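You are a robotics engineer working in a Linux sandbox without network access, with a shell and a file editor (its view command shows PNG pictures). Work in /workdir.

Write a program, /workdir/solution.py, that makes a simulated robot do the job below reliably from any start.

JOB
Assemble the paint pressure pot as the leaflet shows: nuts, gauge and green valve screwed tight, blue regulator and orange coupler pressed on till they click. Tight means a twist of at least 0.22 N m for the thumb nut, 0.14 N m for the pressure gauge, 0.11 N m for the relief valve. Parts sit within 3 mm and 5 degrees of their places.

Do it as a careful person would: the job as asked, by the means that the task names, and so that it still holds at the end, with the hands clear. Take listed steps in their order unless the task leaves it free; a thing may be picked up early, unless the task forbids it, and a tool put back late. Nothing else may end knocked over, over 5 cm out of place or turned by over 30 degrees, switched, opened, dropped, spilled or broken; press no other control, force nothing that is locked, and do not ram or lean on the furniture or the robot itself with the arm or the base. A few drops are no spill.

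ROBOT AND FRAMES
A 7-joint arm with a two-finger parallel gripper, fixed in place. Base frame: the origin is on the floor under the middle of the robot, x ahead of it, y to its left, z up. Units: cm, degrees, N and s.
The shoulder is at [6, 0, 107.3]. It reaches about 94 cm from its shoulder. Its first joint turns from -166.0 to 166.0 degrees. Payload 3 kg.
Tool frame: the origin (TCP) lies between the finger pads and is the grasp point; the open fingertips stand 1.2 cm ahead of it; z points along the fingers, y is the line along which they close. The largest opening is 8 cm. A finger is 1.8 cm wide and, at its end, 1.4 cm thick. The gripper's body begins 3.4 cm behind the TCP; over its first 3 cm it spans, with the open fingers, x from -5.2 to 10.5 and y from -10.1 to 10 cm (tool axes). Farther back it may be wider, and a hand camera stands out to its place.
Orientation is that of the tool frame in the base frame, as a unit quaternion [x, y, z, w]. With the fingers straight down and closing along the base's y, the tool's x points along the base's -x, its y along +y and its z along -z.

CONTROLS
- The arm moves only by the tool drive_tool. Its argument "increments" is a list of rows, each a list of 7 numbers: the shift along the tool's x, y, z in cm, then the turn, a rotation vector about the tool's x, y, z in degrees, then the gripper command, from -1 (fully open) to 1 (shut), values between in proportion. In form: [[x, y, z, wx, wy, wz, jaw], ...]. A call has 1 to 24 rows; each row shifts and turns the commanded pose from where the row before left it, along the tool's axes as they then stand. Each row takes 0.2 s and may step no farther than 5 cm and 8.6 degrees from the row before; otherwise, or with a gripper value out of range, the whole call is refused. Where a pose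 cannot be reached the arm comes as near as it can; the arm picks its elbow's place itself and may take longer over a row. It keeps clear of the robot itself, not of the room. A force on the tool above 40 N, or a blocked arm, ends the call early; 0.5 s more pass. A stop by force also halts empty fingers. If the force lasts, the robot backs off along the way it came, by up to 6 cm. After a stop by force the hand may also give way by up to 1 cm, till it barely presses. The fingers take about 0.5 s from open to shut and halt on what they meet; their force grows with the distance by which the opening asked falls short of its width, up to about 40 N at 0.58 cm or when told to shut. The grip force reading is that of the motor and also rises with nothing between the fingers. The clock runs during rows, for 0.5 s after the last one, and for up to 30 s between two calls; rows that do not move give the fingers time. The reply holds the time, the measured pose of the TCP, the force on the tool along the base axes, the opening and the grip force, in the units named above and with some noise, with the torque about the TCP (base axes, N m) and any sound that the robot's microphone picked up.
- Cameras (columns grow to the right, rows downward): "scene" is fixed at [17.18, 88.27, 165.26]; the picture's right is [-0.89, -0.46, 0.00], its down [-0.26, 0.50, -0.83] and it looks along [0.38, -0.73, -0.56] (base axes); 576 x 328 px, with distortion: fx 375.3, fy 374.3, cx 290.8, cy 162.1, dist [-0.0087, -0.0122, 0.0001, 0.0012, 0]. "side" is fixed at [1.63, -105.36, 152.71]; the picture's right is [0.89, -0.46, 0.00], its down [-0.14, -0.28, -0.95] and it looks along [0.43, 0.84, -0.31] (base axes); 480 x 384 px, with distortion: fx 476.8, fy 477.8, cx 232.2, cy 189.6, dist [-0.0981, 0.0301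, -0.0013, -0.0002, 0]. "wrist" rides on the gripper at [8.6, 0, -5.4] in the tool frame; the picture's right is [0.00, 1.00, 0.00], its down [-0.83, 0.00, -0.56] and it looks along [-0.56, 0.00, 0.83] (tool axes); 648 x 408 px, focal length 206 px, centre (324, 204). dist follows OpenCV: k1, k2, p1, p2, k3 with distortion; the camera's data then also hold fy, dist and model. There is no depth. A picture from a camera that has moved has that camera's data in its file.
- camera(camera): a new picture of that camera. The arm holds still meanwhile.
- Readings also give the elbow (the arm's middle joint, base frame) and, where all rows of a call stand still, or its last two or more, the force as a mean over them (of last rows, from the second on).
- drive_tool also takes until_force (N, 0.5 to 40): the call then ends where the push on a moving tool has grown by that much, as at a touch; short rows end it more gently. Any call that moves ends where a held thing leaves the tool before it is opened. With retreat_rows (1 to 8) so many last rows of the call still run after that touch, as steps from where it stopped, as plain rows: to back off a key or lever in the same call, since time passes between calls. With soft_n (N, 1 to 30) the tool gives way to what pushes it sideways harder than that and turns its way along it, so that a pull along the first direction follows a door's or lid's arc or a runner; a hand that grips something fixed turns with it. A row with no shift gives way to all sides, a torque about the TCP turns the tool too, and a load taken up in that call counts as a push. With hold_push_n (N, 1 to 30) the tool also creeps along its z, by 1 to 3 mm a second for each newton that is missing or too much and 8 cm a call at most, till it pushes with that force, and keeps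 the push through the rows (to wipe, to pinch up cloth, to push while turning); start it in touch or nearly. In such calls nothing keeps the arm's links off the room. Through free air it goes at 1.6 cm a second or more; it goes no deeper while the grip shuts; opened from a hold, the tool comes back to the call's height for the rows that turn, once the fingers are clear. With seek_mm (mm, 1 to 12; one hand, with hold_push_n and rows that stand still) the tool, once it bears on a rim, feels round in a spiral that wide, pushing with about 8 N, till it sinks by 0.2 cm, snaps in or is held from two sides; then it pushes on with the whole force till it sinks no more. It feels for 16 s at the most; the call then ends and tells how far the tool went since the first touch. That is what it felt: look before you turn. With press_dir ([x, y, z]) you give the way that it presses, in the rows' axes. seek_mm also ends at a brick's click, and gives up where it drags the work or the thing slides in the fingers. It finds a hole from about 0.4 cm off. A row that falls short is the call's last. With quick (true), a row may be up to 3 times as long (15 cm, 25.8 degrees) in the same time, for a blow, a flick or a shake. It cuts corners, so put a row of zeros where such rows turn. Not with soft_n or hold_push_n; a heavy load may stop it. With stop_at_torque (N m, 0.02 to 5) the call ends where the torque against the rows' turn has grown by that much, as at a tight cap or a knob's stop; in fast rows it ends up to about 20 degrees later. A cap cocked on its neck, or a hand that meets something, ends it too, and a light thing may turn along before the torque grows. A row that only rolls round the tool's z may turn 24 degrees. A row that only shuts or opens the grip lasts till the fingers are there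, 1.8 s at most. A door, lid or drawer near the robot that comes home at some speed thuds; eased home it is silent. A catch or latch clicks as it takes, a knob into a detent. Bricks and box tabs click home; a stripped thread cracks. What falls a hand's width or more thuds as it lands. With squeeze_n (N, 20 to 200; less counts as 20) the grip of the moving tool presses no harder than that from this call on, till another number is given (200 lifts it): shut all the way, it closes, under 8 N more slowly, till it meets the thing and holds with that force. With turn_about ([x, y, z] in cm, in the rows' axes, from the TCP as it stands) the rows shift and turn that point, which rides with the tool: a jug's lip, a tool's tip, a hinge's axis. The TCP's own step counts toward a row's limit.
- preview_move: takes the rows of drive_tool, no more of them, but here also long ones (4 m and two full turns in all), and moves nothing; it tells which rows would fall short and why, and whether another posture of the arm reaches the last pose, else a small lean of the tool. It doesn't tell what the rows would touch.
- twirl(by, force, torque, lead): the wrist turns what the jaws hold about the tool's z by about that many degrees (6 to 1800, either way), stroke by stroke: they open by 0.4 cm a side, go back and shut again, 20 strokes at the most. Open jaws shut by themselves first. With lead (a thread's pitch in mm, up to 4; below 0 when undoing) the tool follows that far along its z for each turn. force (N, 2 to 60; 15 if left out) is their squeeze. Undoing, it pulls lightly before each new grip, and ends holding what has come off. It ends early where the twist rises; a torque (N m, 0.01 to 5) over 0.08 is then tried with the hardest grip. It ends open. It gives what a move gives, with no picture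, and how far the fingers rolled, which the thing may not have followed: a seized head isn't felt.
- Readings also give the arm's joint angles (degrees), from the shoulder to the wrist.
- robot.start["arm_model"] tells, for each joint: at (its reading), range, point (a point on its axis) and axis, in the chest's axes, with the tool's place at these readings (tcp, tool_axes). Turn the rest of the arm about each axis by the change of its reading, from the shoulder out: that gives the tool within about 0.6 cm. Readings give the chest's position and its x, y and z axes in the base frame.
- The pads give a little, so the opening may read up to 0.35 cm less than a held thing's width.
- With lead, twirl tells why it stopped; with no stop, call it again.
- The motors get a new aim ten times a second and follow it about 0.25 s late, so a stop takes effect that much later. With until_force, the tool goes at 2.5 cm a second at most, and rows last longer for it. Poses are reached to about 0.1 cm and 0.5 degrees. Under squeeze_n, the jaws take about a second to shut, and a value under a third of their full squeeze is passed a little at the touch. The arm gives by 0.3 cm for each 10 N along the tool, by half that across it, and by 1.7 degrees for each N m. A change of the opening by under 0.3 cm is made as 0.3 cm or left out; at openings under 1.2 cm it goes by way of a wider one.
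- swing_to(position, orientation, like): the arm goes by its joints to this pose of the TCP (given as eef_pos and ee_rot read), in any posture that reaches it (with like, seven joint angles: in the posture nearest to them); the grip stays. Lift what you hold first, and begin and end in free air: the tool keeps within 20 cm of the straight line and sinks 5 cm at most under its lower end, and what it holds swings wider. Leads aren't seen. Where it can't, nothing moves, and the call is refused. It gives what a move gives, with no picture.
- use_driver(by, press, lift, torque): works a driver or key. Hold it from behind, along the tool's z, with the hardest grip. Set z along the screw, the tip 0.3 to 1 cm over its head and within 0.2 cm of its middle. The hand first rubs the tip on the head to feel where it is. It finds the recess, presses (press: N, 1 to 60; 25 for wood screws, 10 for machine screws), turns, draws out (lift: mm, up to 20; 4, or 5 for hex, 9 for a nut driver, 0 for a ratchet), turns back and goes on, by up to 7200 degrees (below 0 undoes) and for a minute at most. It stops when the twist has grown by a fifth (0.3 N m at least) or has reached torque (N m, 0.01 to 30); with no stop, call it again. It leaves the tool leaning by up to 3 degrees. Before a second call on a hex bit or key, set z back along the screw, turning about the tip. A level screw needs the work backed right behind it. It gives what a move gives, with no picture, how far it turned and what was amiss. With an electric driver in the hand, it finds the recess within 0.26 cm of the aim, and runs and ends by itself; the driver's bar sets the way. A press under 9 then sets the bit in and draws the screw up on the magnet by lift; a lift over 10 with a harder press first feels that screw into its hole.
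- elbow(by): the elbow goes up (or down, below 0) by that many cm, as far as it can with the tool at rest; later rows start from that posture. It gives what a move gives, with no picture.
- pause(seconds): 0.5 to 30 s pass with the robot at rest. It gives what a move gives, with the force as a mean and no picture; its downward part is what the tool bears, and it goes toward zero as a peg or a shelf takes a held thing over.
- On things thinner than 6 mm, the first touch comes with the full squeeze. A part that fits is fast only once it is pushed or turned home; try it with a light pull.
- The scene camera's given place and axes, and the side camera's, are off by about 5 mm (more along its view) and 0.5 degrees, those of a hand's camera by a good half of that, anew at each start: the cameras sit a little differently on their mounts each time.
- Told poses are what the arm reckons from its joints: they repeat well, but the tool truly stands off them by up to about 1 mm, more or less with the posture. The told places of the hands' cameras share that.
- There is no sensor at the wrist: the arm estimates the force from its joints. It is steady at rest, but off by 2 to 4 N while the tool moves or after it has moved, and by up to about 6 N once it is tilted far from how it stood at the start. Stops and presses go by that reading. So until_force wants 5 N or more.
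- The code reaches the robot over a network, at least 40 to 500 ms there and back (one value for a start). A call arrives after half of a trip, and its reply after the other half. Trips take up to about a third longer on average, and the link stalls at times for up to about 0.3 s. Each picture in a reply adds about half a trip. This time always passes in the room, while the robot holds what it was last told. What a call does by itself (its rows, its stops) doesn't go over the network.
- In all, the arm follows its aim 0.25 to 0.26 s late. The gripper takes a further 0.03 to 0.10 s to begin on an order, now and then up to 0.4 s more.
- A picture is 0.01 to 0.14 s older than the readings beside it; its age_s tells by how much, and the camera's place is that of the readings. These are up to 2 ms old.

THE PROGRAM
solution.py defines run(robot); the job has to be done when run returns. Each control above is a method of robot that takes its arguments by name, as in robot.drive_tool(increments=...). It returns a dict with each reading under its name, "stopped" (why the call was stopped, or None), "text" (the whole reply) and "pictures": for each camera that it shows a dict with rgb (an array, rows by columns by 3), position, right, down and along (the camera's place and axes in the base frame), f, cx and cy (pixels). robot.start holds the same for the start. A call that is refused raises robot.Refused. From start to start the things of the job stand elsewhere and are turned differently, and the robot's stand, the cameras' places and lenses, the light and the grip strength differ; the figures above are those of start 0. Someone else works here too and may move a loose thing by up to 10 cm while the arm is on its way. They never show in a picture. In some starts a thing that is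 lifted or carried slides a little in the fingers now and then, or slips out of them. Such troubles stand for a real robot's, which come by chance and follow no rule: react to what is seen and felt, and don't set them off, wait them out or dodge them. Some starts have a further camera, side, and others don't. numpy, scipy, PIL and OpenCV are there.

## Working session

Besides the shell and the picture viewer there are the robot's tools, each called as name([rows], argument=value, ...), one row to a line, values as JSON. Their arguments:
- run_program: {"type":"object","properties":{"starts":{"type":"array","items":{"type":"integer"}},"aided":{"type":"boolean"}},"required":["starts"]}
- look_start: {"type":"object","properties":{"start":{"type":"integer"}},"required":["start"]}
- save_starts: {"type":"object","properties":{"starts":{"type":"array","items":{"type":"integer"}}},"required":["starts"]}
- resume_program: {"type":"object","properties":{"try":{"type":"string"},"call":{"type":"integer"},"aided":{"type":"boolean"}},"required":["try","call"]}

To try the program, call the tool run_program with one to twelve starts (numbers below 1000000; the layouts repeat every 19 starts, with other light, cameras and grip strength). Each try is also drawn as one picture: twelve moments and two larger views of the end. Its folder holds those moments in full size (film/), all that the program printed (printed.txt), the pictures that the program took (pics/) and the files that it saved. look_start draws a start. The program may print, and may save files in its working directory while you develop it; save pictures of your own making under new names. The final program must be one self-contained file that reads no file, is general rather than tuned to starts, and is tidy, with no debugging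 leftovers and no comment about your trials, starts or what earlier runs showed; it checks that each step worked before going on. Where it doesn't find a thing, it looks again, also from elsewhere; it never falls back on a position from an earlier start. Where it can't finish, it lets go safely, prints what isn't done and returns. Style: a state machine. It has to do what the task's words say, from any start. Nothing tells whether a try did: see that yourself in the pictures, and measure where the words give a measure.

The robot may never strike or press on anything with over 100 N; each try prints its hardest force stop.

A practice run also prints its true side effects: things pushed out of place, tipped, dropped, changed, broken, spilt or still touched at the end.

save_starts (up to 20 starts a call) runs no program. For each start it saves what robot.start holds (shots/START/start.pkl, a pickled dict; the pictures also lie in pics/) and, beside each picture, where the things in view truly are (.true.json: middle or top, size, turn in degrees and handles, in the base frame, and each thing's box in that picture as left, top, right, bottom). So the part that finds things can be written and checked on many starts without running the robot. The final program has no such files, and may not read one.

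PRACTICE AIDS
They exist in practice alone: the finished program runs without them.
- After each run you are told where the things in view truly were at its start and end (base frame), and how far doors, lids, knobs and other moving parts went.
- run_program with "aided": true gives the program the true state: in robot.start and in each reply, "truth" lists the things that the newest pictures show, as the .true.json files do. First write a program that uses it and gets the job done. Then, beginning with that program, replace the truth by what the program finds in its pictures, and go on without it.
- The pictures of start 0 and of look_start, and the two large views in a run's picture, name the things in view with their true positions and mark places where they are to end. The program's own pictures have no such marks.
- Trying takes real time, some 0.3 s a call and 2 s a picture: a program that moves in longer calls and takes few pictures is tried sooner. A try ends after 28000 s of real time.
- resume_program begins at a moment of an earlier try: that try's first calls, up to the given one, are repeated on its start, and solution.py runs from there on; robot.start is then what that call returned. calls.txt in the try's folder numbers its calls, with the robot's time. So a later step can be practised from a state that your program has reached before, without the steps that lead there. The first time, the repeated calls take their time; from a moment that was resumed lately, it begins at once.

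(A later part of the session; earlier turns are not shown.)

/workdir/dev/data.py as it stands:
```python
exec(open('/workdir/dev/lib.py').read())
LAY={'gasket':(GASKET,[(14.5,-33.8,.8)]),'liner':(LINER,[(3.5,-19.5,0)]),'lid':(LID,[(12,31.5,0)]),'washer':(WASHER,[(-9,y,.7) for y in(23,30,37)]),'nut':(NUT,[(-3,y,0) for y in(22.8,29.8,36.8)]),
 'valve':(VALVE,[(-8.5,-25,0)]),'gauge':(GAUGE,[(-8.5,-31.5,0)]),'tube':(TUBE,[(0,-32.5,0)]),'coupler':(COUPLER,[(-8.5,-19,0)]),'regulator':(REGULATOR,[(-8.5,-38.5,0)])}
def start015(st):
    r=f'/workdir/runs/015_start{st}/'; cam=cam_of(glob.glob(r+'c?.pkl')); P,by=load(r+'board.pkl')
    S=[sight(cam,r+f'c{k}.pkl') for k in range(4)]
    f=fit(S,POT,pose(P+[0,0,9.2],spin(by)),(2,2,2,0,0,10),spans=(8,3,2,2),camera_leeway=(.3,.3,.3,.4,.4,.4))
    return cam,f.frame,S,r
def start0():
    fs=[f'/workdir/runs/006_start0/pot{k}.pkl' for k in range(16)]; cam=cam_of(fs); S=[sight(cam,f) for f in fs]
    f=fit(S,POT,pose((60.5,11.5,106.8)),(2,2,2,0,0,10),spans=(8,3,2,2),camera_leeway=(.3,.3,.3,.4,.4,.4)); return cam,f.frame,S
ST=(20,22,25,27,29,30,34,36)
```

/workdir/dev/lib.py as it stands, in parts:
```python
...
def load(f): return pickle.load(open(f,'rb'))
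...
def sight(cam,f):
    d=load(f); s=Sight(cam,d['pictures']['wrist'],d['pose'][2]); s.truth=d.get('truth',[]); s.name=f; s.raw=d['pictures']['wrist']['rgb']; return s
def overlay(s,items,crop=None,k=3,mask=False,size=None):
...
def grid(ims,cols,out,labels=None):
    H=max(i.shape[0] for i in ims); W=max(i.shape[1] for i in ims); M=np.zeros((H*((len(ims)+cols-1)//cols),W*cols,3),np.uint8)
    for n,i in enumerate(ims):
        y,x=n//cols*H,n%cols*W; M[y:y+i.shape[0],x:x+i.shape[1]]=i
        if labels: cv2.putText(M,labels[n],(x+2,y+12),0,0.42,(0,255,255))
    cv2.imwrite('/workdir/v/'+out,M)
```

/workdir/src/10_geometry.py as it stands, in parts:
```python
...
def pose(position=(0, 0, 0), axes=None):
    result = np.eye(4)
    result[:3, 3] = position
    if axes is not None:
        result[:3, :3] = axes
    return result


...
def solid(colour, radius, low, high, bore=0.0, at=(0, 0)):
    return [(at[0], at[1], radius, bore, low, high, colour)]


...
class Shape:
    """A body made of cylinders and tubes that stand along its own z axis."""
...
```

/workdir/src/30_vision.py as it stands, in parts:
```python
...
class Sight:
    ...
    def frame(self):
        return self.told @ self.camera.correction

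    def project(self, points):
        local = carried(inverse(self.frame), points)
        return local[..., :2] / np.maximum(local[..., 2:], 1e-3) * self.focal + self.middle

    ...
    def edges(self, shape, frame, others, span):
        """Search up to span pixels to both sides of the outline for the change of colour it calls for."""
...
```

```bash
cd /workdir && cat solution.py; python3 - <<'E'
import pickle
d=pickle.load(open('shots/0/start.pkl','rb'))
print(d.keys()); print(d['arm_model']); print(d['text'][:1500])
for k,v in d['pictures'].items(): print(k,{a:(b if a!='rgb' else b.shape) for a,b in v.items()})
E
cat shots/0/pics/000_wrist.true.json | head -c 1500; ls shots/0/pics
```

```text
import numpy as np, cv2, math, pickle, time
from scipy.spatial.transform import Rotation as Rot

def Rz(a): return Rot.from_euler('z', a, degrees=True).as_matrix()
def Ry(a): return Rot.from_euler('y', a, degrees=True).as_matrix()
def Rx(a): return Rot.from_euler('x', a, degrees=True).as_matrix()
DOWN = np.diag([-1.0, 1.0, -1.0])
def down(yaw, pitch=0): return Rz(yaw) @ Ry(-pitch) @ DOWN
CAM_P = np.array([8.6, 0, -5.4]); CAM_A = np.array([-0.5627, 0, 0.8266])

class Arm:
    def __init__(s, robot):
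        s.r = robot; s.jaw = -1.0; s.log=[]; s.take(robot.start)
    def take(s, rep):
        s.rep = rep
        s.p = np.array(rep['eef_pos'], float); s.R = Rot.from_quat(rep['ee_rot']).as_matrix()
        s.f = np.array(rep['contact_force']); s.gap = rep['finger_gap']
        return rep
    def rows(s, p, R, step=4.5, turn=8.0, jaw=None, p0=None, R0=None):
        p0 = s.p if p0 is None else p0; R0 = s.R if R0 is None else R0
        jaw = s.jaw if jaw is None else jaw
        rv = Rot.from_matrix(R0.T @ R).as_rotvec(degrees=True)
        n = max(1, math.ceil(np.linalg.norm(p - p0) / step), math.ceil(np.linalg.norm(rv) / turn))
        out = []; Rk = R0
        for k in range(n):
            out.append([*map(float, Rk.T @ (p - p0) / n), *map(float, rv / n), float(jaw)])
            Rk = Rk @ Rot.from_rotvec(rv / n, degrees=True).as_matrix()
        return out
    def drive(s, rows, **kw):
        for i in range(0, len(rows), 24):
            rep = s.take(s.r.drive_tool(increments=rows[i:i + 24], **kw))
            if rep['stopped']: break
        return rep
    def move(s, p, R=None, step=4.5, jaw=None, **kw):
        if jaw is not None: s.jaw = jaw
        R = s.R if R is None else R
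        rep = s.drive(s.rows(np.array(p, float), R, step), **kw)
        e = s.p - p
        print('move', np.round(p,2), 'err', e.round(2), round(np.degrees(Rot.from_matrix(R.T@s.R).magnitude()),2), 'F', s.f, 'M', rep['moment'], 'gap', s.gap, rep['grip_force'], 't', rep['t'], rep['stopped'] or '', list(rep.get('pictures') or []), rep.get('sound',''))
        return rep
    def grip(s, gap, **kw):
        s.jaw = float(np.clip(1 - gap / 4, -1, 1))
        rep = s.drive([[0,0,0,0,0,0,s.jaw]], **kw)
        print('grip', gap, '->', s.gap, rep['grip_force'], s.p, s.f, rep['t'], rep['stopped'] or '')
        return rep
    def shot(s, name, cam='wrist'):
        rep = s.r.camera(camera=cam); rep["pose"]=(s.p,s.R,s.gap)
        pickle.dump(rep, open(f'{name}.pkl', 'wb'))
        cv2.imwrite(f'{name}.png', rep['pictures'][cam]['rgb'][..., ::-1])
        return rep['pictures'][cam]
    def view(s, target, R, dist):
        return np.array(target, float) - R @ (CAM_P + CAM_A * dist)
    def tr(s, name):
        L=[t for t in s.rep.get('truth',[]) if name in t['name']]
        for t in L: print('   TRUE', t['name'], t['centre'], 'yaw', t['yaw'], 'tilt', t['tilt'], t['foot_top_z'])
        return L
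    def fine(s, p, R=None, tol=0.04, n=5):
        R = s.R if R is None else R
        for i in range(n):
            s.drive(s.rows(np.array(p,float), R, 1.5))
            e = s.p - p
            if np.hypot(e[0], e[1]) < tol and abs(e[2]) < 0.1: break
        print('fine', np.round(p,2), i, e.round(2), Rot.from_matrix(s.R@R.T).as_rotvec(degrees=True).round(2), s.f)
    def extra(s):
        std=('stopped','text','t','eef_pos','ee_rot','contact_force','moment','finger_gap','grip_force','joint angles','elbow',"joints allow a turn about the tool's z of",'chest position','chest axes','truth','pictures')
        print('   ', s.p, s.f, s.rep['moment'], s.gap, s.rep['grip_force'], s.rep['t'], s.rep['stopped'], [l for l in s.rep['text'].split('\n') if l.split(':')[0] not in std])
OFF=np.array([0.06,-0.085,-0.04])
def begin(robot):
    if 'eef_pos' not in robot.start: robot.start.update(robot.pause(seconds=0.5))
    a=Arm(robot); a.jaw=float(np.clip(1-a.gap/4,-1,1)) if a.rep['grip_force']<5 else 1.0
    return a
pot=np.array([60.5,11.5,106.8])+OFF
def ring(r,ang,z=0): return np.array([r*np.cos(np.radians(ang)),r*np.sin(np.radians(ang)),z])
def near(a,name,p):
    L=[t for t in a.rep.get('truth',[]) if name in t['name']]
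    if not L: print('   none'); return None
    t=min(L,key=lambda t:np.linalg.norm(np.array(t['centre'])-p)); print('   TRUE',t['name'],t['centre'],'yaw',t['yaw'],'tilt',t['tilt'],t['foot_top_z']); return np.array(t['centre'])
def reach(p,R):
    z=R[:,2]; w=p-20.7*z-[6,0,107.3]; u=w-z*(w@z); u/=np.linalg.norm(u)
    return np.linalg.norm(w-8.8*u)
def run(robot):
    a=Arm(robot)
    ref={'pot liner':(3.5,-19.5),'pot lid':(12,31.5),'pressure pot body':(0,0),'air regulator':(-8.5,-38.5)}
    t=[t for t in robot.start['truth'] if t['name'] in ref][0]; by=t['yaw']+90; B=Rz(by)
    P=np.array([*t['centre'][:2],97.6])-B@np.array([*ref[t['name']],0])
    S=dict(p=a.p.copy(),R=a.R.copy())
    def go(p,R,step=4.9,**kw):
        p=np.array(p,float); rep=a.drive(a.rows(p,R,step=step,turn=8.5,p0=S['p'],R0=S['R']),**kw)
        S.update(p=p,R=R)
        if rep['stopped']: S.update(p=a.p.copy(),R=a.R.copy()); print('   STOP',rep['stopped'][:110],a.p,a.gap,rep['t'],[l for l in rep['text'].split('\n') if 'heard' in l])
        return rep['stopped']
    def jaw(g,sq=200):
        a.jaw=float(np.clip(1-g/4,-1,1)); a.drive([[0,0,0,0,0,0,a.jaw]],squeeze_n=sq)
    def tru(name,p):
        L=[t for t in a.rep.get('truth',[]) if name in t['name']]
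        return min(L,key=lambda t:np.linalg.norm(np.array(t['centre'])-p)) if L else None
    def shot(n):
        rep=robot.camera(camera='wrist'); rep['pose']=(a.p,a.R,a.gap); pickle.dump(rep,open(n+'.pkl','wb')); a.rep['truth']=rep.get('truth',[])
    jobs=[('gasket',(14.5,-33.8,1.1),(0,-6.67,0.9),3.2,25),('liner',(3.5,-19.5,4.7),(0,5.35,4.95),2.5,20),('lid',(12,31.5,2.3),(0,0,1.8),4.2,200)]
    jobs+=[('washer',(-9,y,0.9),(0,0,0.9),3.4,20) for y in (23,30,37)]+[('nut',(-3,y,1.35),(0,0,1.1),4.6,20) for y in (22.8,29.8)]
    jobs+=[('valve',(-8.5,-25,2),(0,0,1.8),3.8,20),('gauge',(-8.5,-31.5,2.2),(0,0,2.0),5.2,20),('tube',(0,-32.5,7.2),(0,0,5.9),3.6,200),('coupler',(-8.5,-19,1.8),(0,0,0),3.2,200),('regulator',(-8.5,-38.5,2.65),(0,0,1.9),4.4,200)]
    for k,(name,o,d,op,sq) in enumerate(jobs):
        c=P+B@o; yaw=by+(180 if name=='liner' and 0 else 0); d=np.array(d,float)
        if name=='liner': d[1]=-d[1]
        if name=='lid': yaw=by+25
        pitch=0
        while reach(c+B@d+[0,0,4],down(yaw,pitch))>70.3 and pitch<24: pitch+=3
        R=down(yaw,pitch)
        if reach(c+B@d+[0,0,4],R)>70.6: print(name,'skip'); continue
        def high(p,z):
            q=np.array([p[0],p[1],z]); u=np.array([p[0]-6,p[1],0]); u/=np.linalg.norm(u)
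            while reach(q,R)>70: q-=u*0.5
            return q
        a.jaw=1-op/4; go(high(c+B@d,119),R); go(c+B@d+[0,0,4],R); shot(f'{k}{name}_a'); t=tru(name,c)
        if t is None: print(name,'unseen'); go(high(a.p,119),R); continue
        if np.linalg.norm(np.array(t['centre'])-c)>0.25:
            print(name,'MOVED',(B.T@(np.array(t['centre'])-c)).round(1),t['yaw']+90-by,t['tilt'],a.rep['t']); go(high(a.p,119),R); shot(f'{k}{name}_m'); continue
        g=np.array(t['centre'])+B@d+OFF
        go(g,R,step=2); jaw(0,sq); g0=a.gap; shot(f'{k}{name}_b'); t0=tru(name,c)
        if t0 is None or np.linalg.norm(np.array(t0['centre'])-c)>0.4: print(name,'MOVED late',t0 and (B.T@(np.array(t0['centre'])-c)).round(1),g0)
        r0=a.R.T@(np.array((t0 or t)['centre'])-a.p)
        h=(g-P)[2]; z=max(P[2]+16+h,119); ok=True
        for n,p in (('up',g+[0,0,4]),('high',high(g,z)),('pot',[*(P+B@[d[0]-2,d[1],0])[:2],z]),('look',None),('back',high(g,z)),('low',g+[0,0,4]),('look2',None),('down',g+[0,0,0.1])):
            if p is None:
                shot(f'{k}{name}_{n}'); t=tru(name,a.p+a.R@r0)
                if t is None: print(name,n,'unseen'); continue
                e=a.R.T@(np.array(t['centre'])-a.p)-r0
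                if np.abs(e).max()>0.16 or t['tilt']>2: print(name,n,'SLID',e.round(2),'tilt',t['tilt'],'yaw',t['yaw']+90-by,'gap',g0,a.gap,a.rep['t'])
            elif go(p,R,**(dict(step=1,until_force=8) if n=='down' else {})) and n!='down' or a.gap<g0-0.4:
                print(name,'LOST in',n,'height',round(a.p[2]-g[2],1),'away',np.linalg.norm((a.p-g)[:2]).round(1),g0,a.gap); ok=False; break
        jaw(op); go(a.p+[0,0,4 if ok else 2],R); go(high(a.p,max(119,a.p[2])),R)
        if not ok:
            shot(f'{k}{name}_lost'); t=tru(name,c); print('   lies',t and ((B.T@(np.array(t['centre'])-c)).round(1),t['tilt']))
    print('end',a.rep['t'])
dict_keys(['stopped', 'text', 't', 'eef_pos', 'ee_rot', 'contact_force', 'moment', 'finger_gap', 'grip_force', 'joint angles', 'elbow', 'chest position', 'chest axes', 'pictures', 'arm_model'])
{'at': [-9.94, -32.95, -6.64, 107.69, -3.74, 105.09, -16.51], 'range': [[-164.0, 164.0], [-99.0, 99.0], [-164.0, 164.0], [6.0, 174.0], [-164.0, 164.0], [-33.0, 179.0], [-209.0, 119.0]], 'point': [[6.0, 0.0, 0.0], [6.0, 0.0, 0.0], [-10.93, 2.97, 26.52], [-4.32, 0.84, 30.97], [29.04, -9.59, 48.9], [29.04, -9.59, 48.9], [37.47, -12.09, 38.19]], 'axis': [[0.0, 0.0, 1.0], [0.1727, 0.985, 0.0], [-0.5357, 0.0939, 0.8392], [0.2671, 0.9616, 0.0629], [0.926, -0.2741, 0.2597], [0.2839, 0.9589, -0.0001], [-0.0007, 0.0001, -1.0]], 'slides': [False, False, False, False, False, False, False], 'tcp': [37.46, -12.09, 28.19], 'tool_axes': [[-1.0, -0.0002, 0.0007], [-0.0002, 1.0, 0.0001], [-0.0007, 0.0001, -1.0]]}
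t: 0.0
eef_pos: [37.47, -12.11, 135.5]
ee_rot: [0.0, 1.0, 0.0, 0.0]
contact_force: [0.0, 0.0, 0.0]
moment: [0.0, 0.0, 0.0]
finger_gap: 7.99
grip_force: 0.0
joint angles: [-9.9, -32.9, -6.6, 107.7, -3.7, 105.1, -16.5]
elbow: [-4.28, 0.81, 138.3]
chest position: [0.01, 0.02, 107.31]
chest axes: [[1.0, -0.0002, 0.0], [0.0002, 1.0, 0.0], [0.0, 0.0, 1.0]]
scene {'position': array([ 17.18,  88.27, 165.26]), 'right': array([-0.886 , -0.4637,  0.    ]), 'down': array([-0.2605,  0.4977, -0.8273]), 'along': array([ 0.3836, -0.733 , -0.5617]), 'f': 375.3, 'cx': 290.8, 'cy': 162.1, 'fy': 374.3, 'dist': array([-0.0087, -0.0122,  0.0001,  0.0012,  0.    ]), 'model': 'radial', 'age_s': 0.098, 'rgb': (328, 576, 3)}
wrist {'position': array([ 28.9 , -12.21, 140.89]), 'right': array([1.0e-04, 1.0e+00, 1.4e-03]), 'down': array([ 8.266e-01, -8.000e-04,  5.627e-01]), 'along': array([ 0.5627,  0.0011, -0.8266]), 'f': 206.2, 'cx': 324.0, 'cy': 204.0, 'age_s': 0.082, 'rgb': (408, 648, 3)}
side {'position': array([   1.63, -105.36,  152.71]), 'right': array([ 0.889 , -0.4579,  0.    ]), 'down': array([-0.1441, -0.2799, -0.9492]), 'along': array([ 0.4346,  0.8438, -0.3148]), 'f': 476.8, 'cx': 232.2, 'cy': 189.6, 'fy': 477.8, 'dist': array([-0.0981,  0.0301, -0.0013, -0.0002,  0.    ]), 'model': 'radial', 'age_s': 0.086, 'rgb': (384, 480, 3)}
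{"time_s": 0.0, "things": [{"name": "lid gasket", "centre": [75.0, -22.3, 98.7], "size": [15.1, 15.1, 0.6], "yaw": -90.0, "tilt": 0, "foot_top_z": [98.4, 99.0], "box": [264, 234, 316, 271]}, {"name": "pot liner", "centre": [64.0, -8.0, 102.3], "size": [10.9, 10.9, 9.4], "yaw": -90.0, "tilt": 0, "foot_top_z": [97.6, 107.0], "box": [319, 208, 366, 264]}, {"name": "pot lid", "centre": [72.5, 43.0, 99.9], "size": [19.2, 19.2, 4.6], "yaw": -90.0, "tilt": 0, "foot_top_z": [97.6, 102.2], "box": [477, 219, 554, 268]}, {"name": "brass washer", "centre": [51.5, 48.5, 98.5], "size": [2.2, 2.2, 0.4], "yaw": -90.0, "tilt": 0, "foot_top_z": [98.3, 98.7], "box": [579, 178, 592, 187]}, {"name": "brass washer", "centre": [51.5, 41.5, 98.5], "size": [2.2, 2.2, 0.4], "yaw": -90.0, "tilt": 0, "foot_top_z": [98.3, 98.7], "box": [549, 178, 561, 187]}, {"name": "brass washer", "centre": [51.5, 34.5, 98.5], "size": [2.2, 2.2, 0.4], "yaw": -90.0, "tilt": 0, "foot_top_z": [98.3, 98.7], "box": [519, 178, 531, 187]}, {"name": "pickup tube", "centre": [60.5, -21.0, 104.8], "size": [2.3, 2.0, 14.4], "yaw": -90.0, "tilt": 0, "foot_top_z": [97.6, 112.0], "box": [277, 221, 290, 255]}, {"name": "thumb nut", "centre": [57.5, 48.3, 98.9], "size": [3.1, 3.2, 2.7], "yaw": -90.0, "tilt": 0, "foot_top_z": [97.6, 100.3], "box": [560, 199, 584, 213]}, {"name": "thumb nut", "centre": [57.5, 41.3, 98.9], "size": [3.1, 3.2, 2.7], "yaw": -90.0, "tilt": 0, "foot_top_z": [97.6, 100.3], "box": [533, 199, 555, 213]}, {"name"000_scene.json
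000_scene.png
000_scene.true.json
000_side.json
000_side.png
000_side.true.json
000_wrist.json
000_wrist.png
000_wrist.true.json
```

View /workdir/start0/pics/000_scene.png

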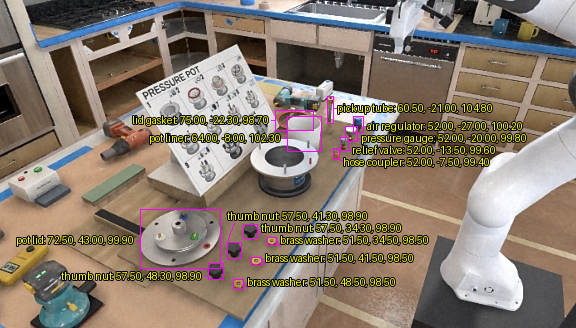

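View /workdir/start0/pics/000_wrist.png

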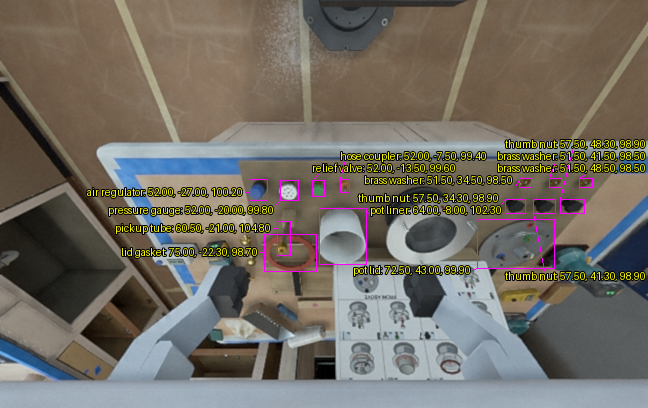

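```bash
cd /workdir && for r in 011 012 013 014; do echo == $r; cut -c1-330 runs/${r}_start0/printed.txt | tail -32; done
```

```text
== 011
    [ 56.43   4.57 109.42] [ 0.8 -0.4  0.7] [0.3, 0.24, 0.08] 2.11 18.6 187.3 stopped in row 4: it sank and bears again, or is held from two sides; the commanded pose is now the measured one ['mean force: [0.71, 0.55, 3.13]', 'the tool went since the first touch: [-0.08, 0.19, -1.25]', 'stopped in row 4: it sank and bears again,
   TRUE brass washer [56.4, 4.5, 108.6] yaw -30.0 tilt 1 [108.3, 108.8]
move [ 56.43   4.57 109.41] err [0.   0.   0.01] 0.26 F [ 0.8 -0.5  0.7] M [0.33, 0.22, 0.09] gap 2.11 18.9 t 188.4  [] 
   TRUE brass washer [56.4, 4.5, 108.5] yaw -30.0 tilt 1 [108.3, 108.8]
grip 3.2 -> 3.22 0.1 [ 56.44   4.57 109.43] [ 1.5 -0.3  1. ] 189.5 
move [ 56.51   4.4  115.56] err [ 0.03 -0.04 -0.03] 0.1 F [-0.5  0.7  0. ] M [0.02, 0.08, -0.18] gap 3.22 0.2 t 190.8  [] 
   TRUE brass washer [56.4, 4.5, 108.4] yaw -30.0 tilt 0 [108.2, 108.6]
move [ 55.   29.3 117. ] err [-0.12  0.09 -0.04] 0.23 F [-0.1 -0.5 -0.1] M [0.16, 0.03, -0.14] gap 4.62 0.1 t 193.5  [] 
move [ 57.58  34.2  104.58] err [ 0.   -0.02  0.06] 0.36 F [ 0.1 -0.5 -0.9] M [0.2, 0.08, 0.03] gap 4.62 0.1 t 195.2  [] 
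   TRUE thumb nut [57.5, 34.3, 98.9] yaw -90.0 tilt 0 [97.6, 100.3]
fine [ 57.58  34.2  100.18] 0 [-0.01  0.02 -0.04] [-0.11 -0.23  0.11] [ 1.7 -1.3  0.8]
grip 0 -> 3.0 19.9 [ 57.55  34.22 100.13] [ 1.5 -1.4  0.9] 199.2 
move [ 57.58  34.2  102.58] err [ 0.02 -0.02 -0.02] 0.49 F [-1.1  0.3 -0.9] M [-0.15, 0.11, -0.04] gap 3.0 19.2 t 200.7  [] 
   TRUE thumb nut [57.5, 34.2, 101.4] yaw -90.0 tilt 1 [100.0, 102.8]
move [ 55.   31.3 118. ] err [-0.05  0.    0.05] 0.0 F [ 1.5 -0.4 -0.8] M [0.12, 0.13, 0.01] gap 3.0 19.9 t 202.9  [] 
move [ 56.51  18.43 115.56] err [-0.02  0.15  0.02] 0.16 F [ 1.6  1.5 -0.7] M [-0.05, 0.23, -0.02] gap 3.0 19.9 t 205.2  [] 
fine [ 56.51  18.43 112.56] 4 [-0.04  0.03 -0.03] [ 0.   -0.11  0.34] [0.  0.  0.8]
   TRUE thumb nut [56.4, 18.4, 111.4] yaw -90.0 tilt 0 [110.0, 112.7]
move [ 56.51  18.43 111.16] err [-0.01 -0.04  0.72] 0.36 F [2.2 0.  1.4] M [0.08, 0.36, -0.03] gap 3.0 19.6 t 214.3 stopped in row 5: the force on the tool changed by as much as was asked; the commanded pose now lies on the row's line, as far along as the tool got [] 
   TRUE thumb nut [56.4, 18.4, 110.7] yaw -89.0 tilt 0 [109.3, 112.0]
    [ 56.28  18.43 111.79] [ 1.7  0.7 -0.9] [0.06, 0.31, -0.04] 4.7 0.0 242.5 None ['mean force: [1.65, 0.75, -0.9]', 'fingers rolled: 360.0', 'strokes: 3']
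[8.8, -4.2, 11.1, 116.6, 0.8, 67.1, 19.6]
   TRUE thumb nut [56.4, 18.4, 110.6] yaw -90.0 tilt 0 [109.2, 111.9]
== 012
   TRUE thumb nut [56.3, 18.4, 110.4] yaw -90.0 tilt 0 [109.1, 111.8]
   TRUE pressure pot body [60.4, 11.6, 103.6] yaw -90.0 tilt 0 [97.6, 109.6]
    [ 56.25  18.49 111.5 ] [ 1.4 -1.7  0.2] [0.31, 0.16, -0.13] 4.62 0.1 300.4 None ['mean force: [0.92, -1.65, 0.13]', 'fingers rolled: 360.0', 'strokes: 3']
   TRUE thumb nut [56.3, 18.5, 110.3] yaw -90.0 tilt 0 [109.0, 111.7]
   TRUE pressure pot body [60.4, 11.7, 103.6] yaw -90.0 tilt 0 [97.6, 109.6]
    [ 56.08  18.49 111.4 ] [1.2 0.  1.6] [0.17, 0.09, -0.08] 4.74 0.1 329.2 None ['mean force: [1.09, -0.06, 1.45]', 'fingers rolled: 360.0', 'strokes: 3']
   TRUE thumb nut [56.2, 18.5, 110.2] yaw -90.0 tilt 0 [108.8, 111.5]
   TRUE pressure pot body [60.3, 11.7, 103.6] yaw -89.0 tilt 0 [97.6, 109.6]
    [ 56.06  18.55 111.29] [1.4 0.2 0. ] [0.2, 0.21, -0.05] 4.74 0.1 358.4 None ['mean force: [1.3, 0.09, -0.08]', 'fingers rolled: 360.0', 'strokes: 3']
   TRUE thumb nut [56.1, 18.5, 110.1] yaw -91.0 tilt 0 [108.7, 111.4]
   TRUE pressure pot body [60.3, 11.7, 103.6] yaw -89.0 tilt 0 [97.6, 109.6]
    [ 56.08  18.63 111.18] [ 0.3 -0.7 -0.8] [0.25, 0.03, 0.0] 4.74 0.0 387.2 None ['mean force: [-0.04, -0.52, -0.41]', 'fingers rolled: 360.0', 'strokes: 3']
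   TRUE thumb nut [56.1, 18.6, 109.9] yaw -91.0 tilt 0 [108.6, 111.3]
   TRUE pressure pot body [60.3, 11.8, 103.6] yaw -89.0 tilt 0 [97.6, 109.6]
    [ 56.08  18.55 111.21] [0.2 0.8 0. ] [0.13, 0.39, -0.02] 4.74 0.0 399.7 the twist at the wrist rose to the torque asked for ['mean force: [0.11, 0.76, -0.04]', 'fingers rolled: 2.0', 'strokes: 2']
   TRUE thumb nut [56.0, 18.6, 109.9] yaw -103.0 tilt 0 [108.6, 111.3]
   TRUE pressure pot body [60.3, 11.8, 103.6] yaw -89.0 tilt 0 [97.6, 109.6]
t: 399.7
eef_pos: [56.08, 18.55, 111.21]
ee_rot: [0.112, 0.993, -0.02, 0.018]
contact_force: [0.2, 0.8, 0.0]
mean force: [0.11, 0.76, -0.04]
moment: [0.13, 0.39, -0.02]
finger_gap: 4.74
grip_force: 0.0
joint angles: [9.2, -4.5, 11.7, 117.8, -2.2, 65.8, 34.6]
elbow: [11.21, 2.5, 139.41]
chest position: [0.01, 0.02, 107.31]
chest axes: [[1.0, 0.0, 0.0], [0.0, 1.0, 0.0], [0.0, 0.0, 1.0]]
fingers rolled: 2.0
strokes: 2
stopped: the twist at the wrist rose to the torque asked for
== 013
   TRUE thumb nut [56.0, 18.6, 109.9] yaw -105.0 tilt 0 [108.6, 111.3]
   TRUE pressure pot body [60.3, 11.8, 103.6] yaw -89.0 tilt 0 [97.6, 109.6]
fine [ 56.09  18.54 111.25] 0 [ 0.01  0.01 -0.01] [ 0.1  -0.13 -0.  ] [ 3.3  1.  -0.2]
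0.35
    [ 56.14  18.52 111.27] [0.5 0.2 1. ] [0.07, 0.12, 0.0] 4.7 0.1 427.0 the twist at the wrist rose to the torque asked for ['mean force: [0.54, 0.34, 0.99]', 'fingers rolled: 1.0', 'strokes: 2']
   TRUE thumb nut [56.0, 18.6, 109.9] yaw -110.0 tilt 0 [108.6, 111.3]
   TRUE pressure pot body [60.3, 11.8, 103.6] yaw -89.0 tilt 0 [97.6, 109.6]
fine [ 56.14  18.52 111.27] 0 [ 0.   -0.02  0.  ] [ 0.23 -0.04  0.  ] [ 0.2  0.  -0.8]
0.45
    [ 56.17  18.46 111.27] [1.2 0.  1.5] [0.04, 0.25, 0.04] 4.62 0.1 440.8 the twist at the wrist rose to the torque asked for ['mean force: [1.34, 0.09, 1.51]', 'fingers rolled: 1.0', 'strokes: 2']
   TRUE thumb nut [56.0, 18.6, 109.9] yaw -118.0 tilt 0 [108.6, 111.3]
   TRUE pressure pot body [60.3, 11.8, 103.6] yaw -89.0 tilt 0 [97.6, 109.6]
fine [ 56.17  18.46 111.27] 0 [ 0.01 -0.01  0.  ] [ 0.11 -0.03  0.  ] [ 1.8 -0.9  0.9]
0.6
    [ 56.28  18.33 111.27] [ 1.2 -0.4 -0.8] [0.18, 0.31, 0.08] 4.62 0.0 458.7 None ['mean force: [1.11, -0.31, -0.82]', 'fingers rolled: 90.0', 'strokes: 2']
   TRUE thumb nut [55.9, 18.6, 109.9] yaw -123.0 tilt 0 [108.6, 111.3]
   TRUE pressure pot body [60.2, 11.8, 103.6] yaw -89.0 tilt 0 [97.6, 109.6]
fine [ 56.28  18.33 111.27] 0 [0. 0. 0.] [ 0.05  0.1  -0.  ] [ 1.2 -0.4 -0.8]
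0.8
    [ 56.71  17.79 111.33] [1.3 0.  0.8] [0.08, 0.31, 0.01] 4.88 0.0 487.3 the twist at the wrist rose to the torque asked for ['mean force: [1.89, 0.0, 0.78]', 'fingers rolled: 81.0', 'strokes: 2']
   TRUE thumb nut [55.8, 18.5, 109.9] yaw -131.0 tilt 0 [108.6, 111.3]
   TRUE pressure pot body [60.1, 11.8, 103.6] yaw -88.0 tilt 0 [97.6, 109.6]
fine [ 56.71  17.79 111.33] 0 [ 0.   -0.01 -0.01] [ 0.21 -0.09 -0.  ] [1.8 0.5 0.7]
1.0
    [ 57.17  16.75 111.09] [0.2 0.7 1.2] [0.02, 0.16, -0.09] 0.0 22.5 505.9 the grip shut on nothing ['mean force: [0.21, 0.78, 1.22]', 'fingers rolled: 10.0', 'strokes: 1']
   TRUE thumb nut [55.8, 18.9, 109.9] yaw -133.0 tilt 0 [108.6, 111.3]
   TRUE pressure pot body [60.0, 12.0, 103.6] yaw -90.0 tilt 0 [97.6, 109.6]
fine [ 57.17  16.75 111.09] 0 [0. 0. 0.] [-0.06 -0.1  -0.  ] [0.2 0.7 1.3]
1.3
    [ 57.17  16.75 111.09] [0.1 0.8 1.3] [-0.01, 0.15, -0.07] 0.0 0.1 511.6 the jaws are shut, and hold nothing ['mean force: [0.2, 0.84, 1.28]', 'fingers rolled: 0.0', 'strokes: 0']
   TRUE thumb nut [55.8, 18.9, 109.9] yaw -133.0 tilt 0 [108.6, 111.3]
   TRUE pressure pot body [60.0, 12.0, 103.6] yaw -90.0 tilt 0 [97.6, 109.6]
== 014
    [ 63.04  15.67 114.59] [-2.6 -1.3  1.6] [-0.19, 0.28, 0.07] 3.96 18.7 472.8 None []
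   TRUE pressure gauge [63.1, 15.7, 112.6] yaw -179.0 tilt 0 [110.4, 114.8]
grip 0 -> 3.92 17.9 [ 63.04  15.71 114.62] [-0.2 -0.4  0.3] 480.3 
stroke 0 240
    [ 63.07  15.73 114.56] [-0.5  0.8  0.3] [0.16, 0.22, 0.04] 3.92 18.6 484.6 stopped in row 12: the torque grew by the amount asked; the commanded pose is now the measured one ['stopped in row 12: the torque grew by the amount asked; the commanded pose is now the measured one']
   TRUE pressure gauge [63.1, 15.8, 112.5] yaw -60.0 tilt 0 [110.3, 114.7]
   real 677 sim 484.6
grip 4.9 -> 4.96 0.0 [ 63.07  15.73 114.56] [0.3 0.4 0.3] 485.7 
move [ 63.09  15.72 114.55] err [ 0.01  0.   -0.01] 0.62 F [ 1.6 -0.4 -0.4] M [0.13, 0.27, -0.06] gap 4.96 0.0 t 488.3  [] 
0.16
    [ 63.06  15.76 114.49] [ 0.5 -0.7  1.8] [0.15, 0.13, 0.01] 5.92 0.1 505.2 None ['mean force: [0.55, -0.7, 1.78]', 'fingers rolled: 120.0', 'strokes: 3']
   TRUE pressure gauge [63.1, 15.8, 112.4] yaw 179.0 tilt 0 [110.2, 114.6]
move [ 63.09  15.72 114.55] err [ 0.04 -0.05  0.03] 0.11 F [-1.1  0.5  1.8] M [0.07, -0.07, 0.02] gap 4.96 0.1 t 506.3  [] 
0.25
    [ 63.12  15.72 114.56] [ 0.6 -0.5  0.7] [0.28, 0.17, 0.0] 5.96 0.1 522.5 None ['mean force: [0.64, -0.62, 0.58]', 'fingers rolled: 120.0', 'strokes: 3']
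   TRUE pressure gauge [63.1, 15.7, 112.4] yaw 59.0 tilt 0 [110.2, 114.6]
move [ 63.09  15.72 114.55] err [0.03 0.02 0.03] 0.47 F [-0.5 -0.3  0.9] M [0.24, 0.03, 0.04] gap 4.96 0.1 t 523.5  [] 
0.35
    [ 63.02  15.71 114.55] [1.7 0.9 0.2] [0.09, 0.4, 0.06] 5.99 0.1 540.5 None ['mean force: [1.52, 0.67, 0.58]', 'fingers rolled: 120.0', 'strokes: 3']
   TRUE pressure gauge [63.1, 15.7, 112.3] yaw -61.0 tilt 0 [110.1, 114.5]
move [ 63.09  15.72 114.55] err [ 0.01  0.08 -0.  ] 0.26 F [ 1.  -1.4 -0.4] M [0.45, 0.24, 0.0] gap 5.03 0.1 t 542.1  [] 
0.5
    [ 63.04  15.79 114.49] [-0.1  0.1 -0.3] [0.16, -0.02, 0.02] 5.92 0.0 558.9 None ['mean force: [-0.02, 0.08, -0.42]', 'fingers rolled: 120.0', 'strokes: 3']
   TRUE pressure gauge [63.1, 15.8, 112.3] yaw 179.0 tilt 0 [110.1, 114.5]
move [ 63.09  15.72 114.55] err [ 0.   -0.01  0.01] 0.26 F [0.5 0.8 0.1] M [-0.02, 0.16, -0.08] gap 4.96 0.0 t 560.0  [] 
0.7
    [ 63.09  15.74 114.54] [ 0.3 -0.1 -1. ] [0.15, 0.17, -0.07] 5.92 0.1 577.0 None ['mean force: [0.32, -0.01, -1.09]', 'fingers rolled: 120.0', 'strokes: 3']
   TRUE pressure gauge [63.1, 15.8, 112.3] yaw 59.0 tilt 0 [110.1, 114.5]
move [ 63.09  15.72 120.55] err [-0.01  0.01 -0.02] 0.0 F [ 1.4  1.2 -1.3] M [-0.04, 0.35, 0.01] gap 4.96 0.1 t 578.3  [] 
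   real 963 sim 578.3
move [ 62.5  11.5 123. ] err [-0.04  0.01  0.03] 0.26 F [1.5 0.7 0.9] M [0.08, 0.36, 0.0] gap 4.96 0.1 t 579.6  [] 
   TRUE pot lid [60.6, 11.8, 109.7] yaw -92.0 tilt 0 [107.4, 112.0]
```

```bash
cd /workdir && cat > dev/t_liner.py <<'E'
exec(open('/workdir/dev/data.py').read())
cam,pot,S=start0()
R='/workdir/runs/'
T=[('008_start0/l2',LINER,'liner',4.7),('008_start0/l3',LINER,'liner',4.7),('014_start0/gaugeb',GAUGE,'gauge',2.2)]
ims=[]
for f,sh,name,h in T:
    s=sight(cam,R+f+'.pkl'); t=min((t for t in s.truth if name in t['name']),key=lambda t:np.linalg.norm(np.array(t['centre'])-s.tool[:3,3]))
    fr=pose(np.array(t['centre'])+[.06,-.085,-h-.04]); print(t, s.tool)
    ims.append(overlay(s,[(sh,fr,())],size=620))
for st in (20,25,29):
    cam,pot,S,r=start015(st); s=sight(cam,r+'liner.pkl'); fr=pot@pose((3.5,-19.5,-9.2)); g=fit([s],LINER,fr,(1,1,.1,0,0,0)); print(g.support,g.frame[:3,3]-fr[:3,3])
    ims.append(overlay(s,[(LINER,g.frame,())],size=620))
grid(ims,3,'a.png')
E
python3 dev/t_liner.py
```

```text
{'name': 'pot liner', 'centre': [64.0, -7.8, 116.3], 'size': [10.9, 10.9, 9.4], 'yaw': -90.0, 'tilt': 1, 'foot_top_z': [111.5, 121.1]} [[ -1.      0.006   0.004  64.067]
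 [  0.006   1.      0.006  -2.747]
 [ -0.004   0.006  -1.    120.985]
 [  0.      0.      0.      1.   ]]
{'name': 'pot liner', 'centre': [60.5, 11.6, 112.6], 'size': [10.9, 10.9, 9.4], 'yaw': -89.0, 'tilt': 1, 'foot_top_z': [107.8, 117.4]} [[ -1.      0.001  -0.001  60.563]
 [  0.001   1.     -0.002  16.703]
 [  0.001  -0.002  -1.    117.297]
 [  0.      0.      0.      1.   ]]
{'name': 'pressure gauge', 'centre': [63.0, 15.8, 113.5], 'size': [4.0, 4.0, 4.4], 'yaw': -90.0, 'tilt': 0, 'foot_top_z': [111.3, 115.7]} [[ -1.     -0.007  -0.     63.013]
 [ -0.007   1.     -0.004  15.724]
 [  0.     -0.004  -1.    115.579]
 [  0.      0.      0.      1.   ]]
0.6684782608695652 [-0.025 -0.024 -0.005]
0.5894736842105263 [-0.02  -0.025 -0.03 ]
0.6086956521739131 [ 0.035  0.018 -0.001]
```

View /workdir/v/a.png

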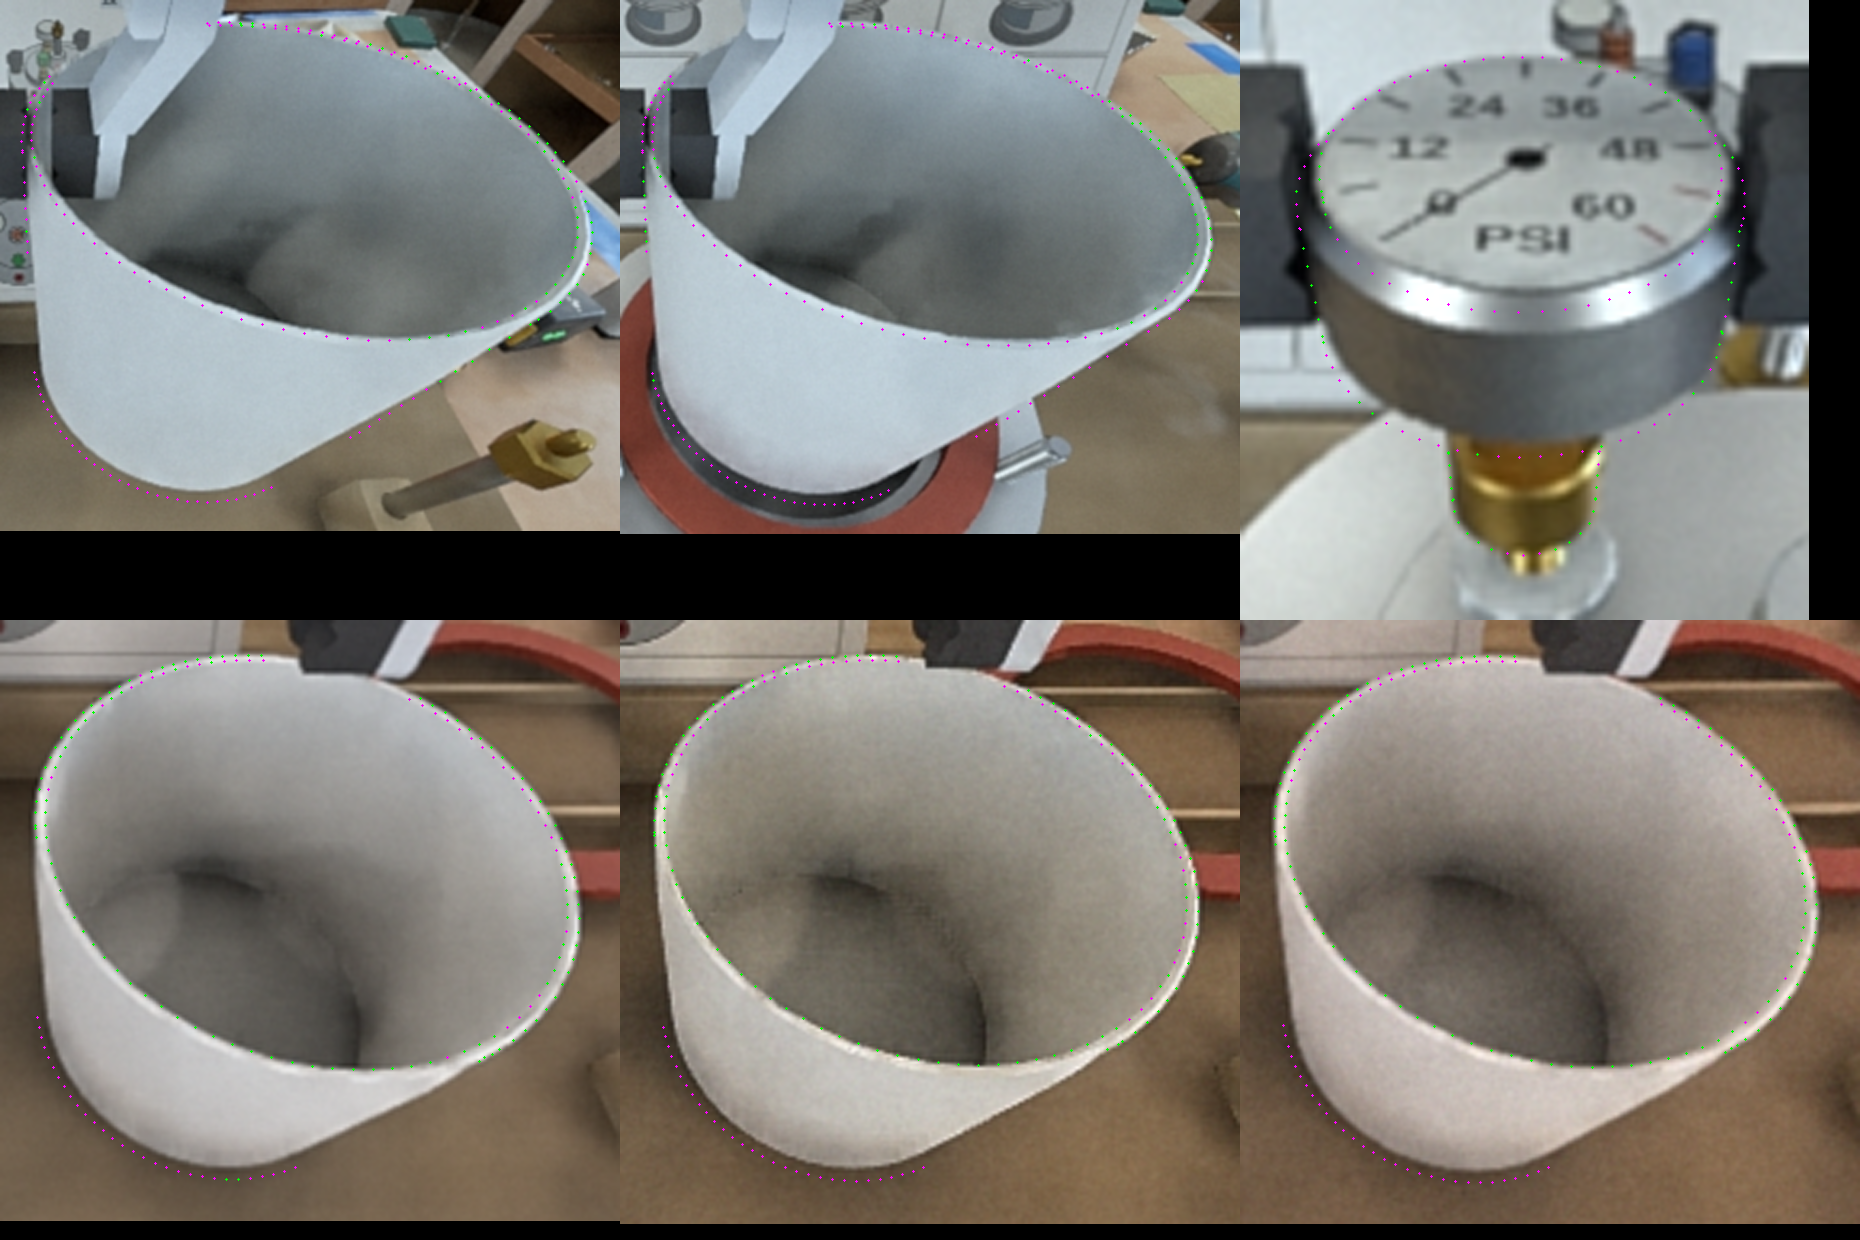

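```bash
cd /workdir && cat > dev/t_liner2.py <<'E'
exec(open('/workdir/dev/data.py').read())
def liner(r0,n=6):
    return Shape(solid(WHITE,5.46,9.0,9.38)+sum((solid(WHITE,r0+(5.46-r0)*k/n,9*k/n,9*(k+1)/n) for k in range(n)),[])+solid(SHADE,5.25,9.38,9.39))
D=[]
for st in ST:
    cam,pot,S,r=start015(st); D.append((sight(cam,r+'liner.pkl'),pot@pose((3.5,-19.5,-9.2))))
for r0 in (4.7,4.8,4.9,5.0,5.1,5.2):
    sh=liner(r0); G=[fit([s],sh,fr,(1,1,.5,0,0,0)) for s,fr in D]; E=[]
    for (s,fr),g in zip(D,G):
        e=s.edges(sh,g.frame,(),4); err=((s.project(e.points)-e.pixels)*e.normals).sum(1); E.append([np.median(err[(e.solids==k)&(e.weights>.2)]) for k in (0,1,7)])
    print(r0,np.array([g.support for g in G]),np.mean([g.frame[:3,3]-fr[:3,3] for g,(s,fr) in zip(G,D)],0),np.mean(E,0))
E
python3 dev/t_liner2.py
```

```text
4.7 [0.608 0.571 0.53  0.547 0.588 0.592 0.612 0.542] [-0.001 -0.004 -0.017] [ 0.003 -3.589 -0.065]
4.8 [0.61  0.595 0.541 0.554 0.587 0.587 0.619 0.535] [-0.002 -0.005 -0.016] [ 0.012 -2.541 -0.057]
4.9 [0.615 0.693 0.566 0.724 0.576 0.644 0.674 0.582] [-0.013 -0.015 -0.007] [ 0.039 -1.343  0.005]
5.0 [0.826 0.841 0.724 0.769 0.799 0.796 0.809 0.757] [-0.014 -0.006 -0.009] [ 0.052 -0.278  0.031]
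5.1 [0.829 0.812 0.74  0.767 0.795 0.804 0.83  0.756] [ 0.003 -0.004 -0.019] [ 0.003  0.644 -0.107]
5.2 [0.733 0.688 0.643 0.647 0.693 0.69  0.714 0.644] [ 0.001 -0.004 -0.019] [ 0.013  1.74  -0.095]
```

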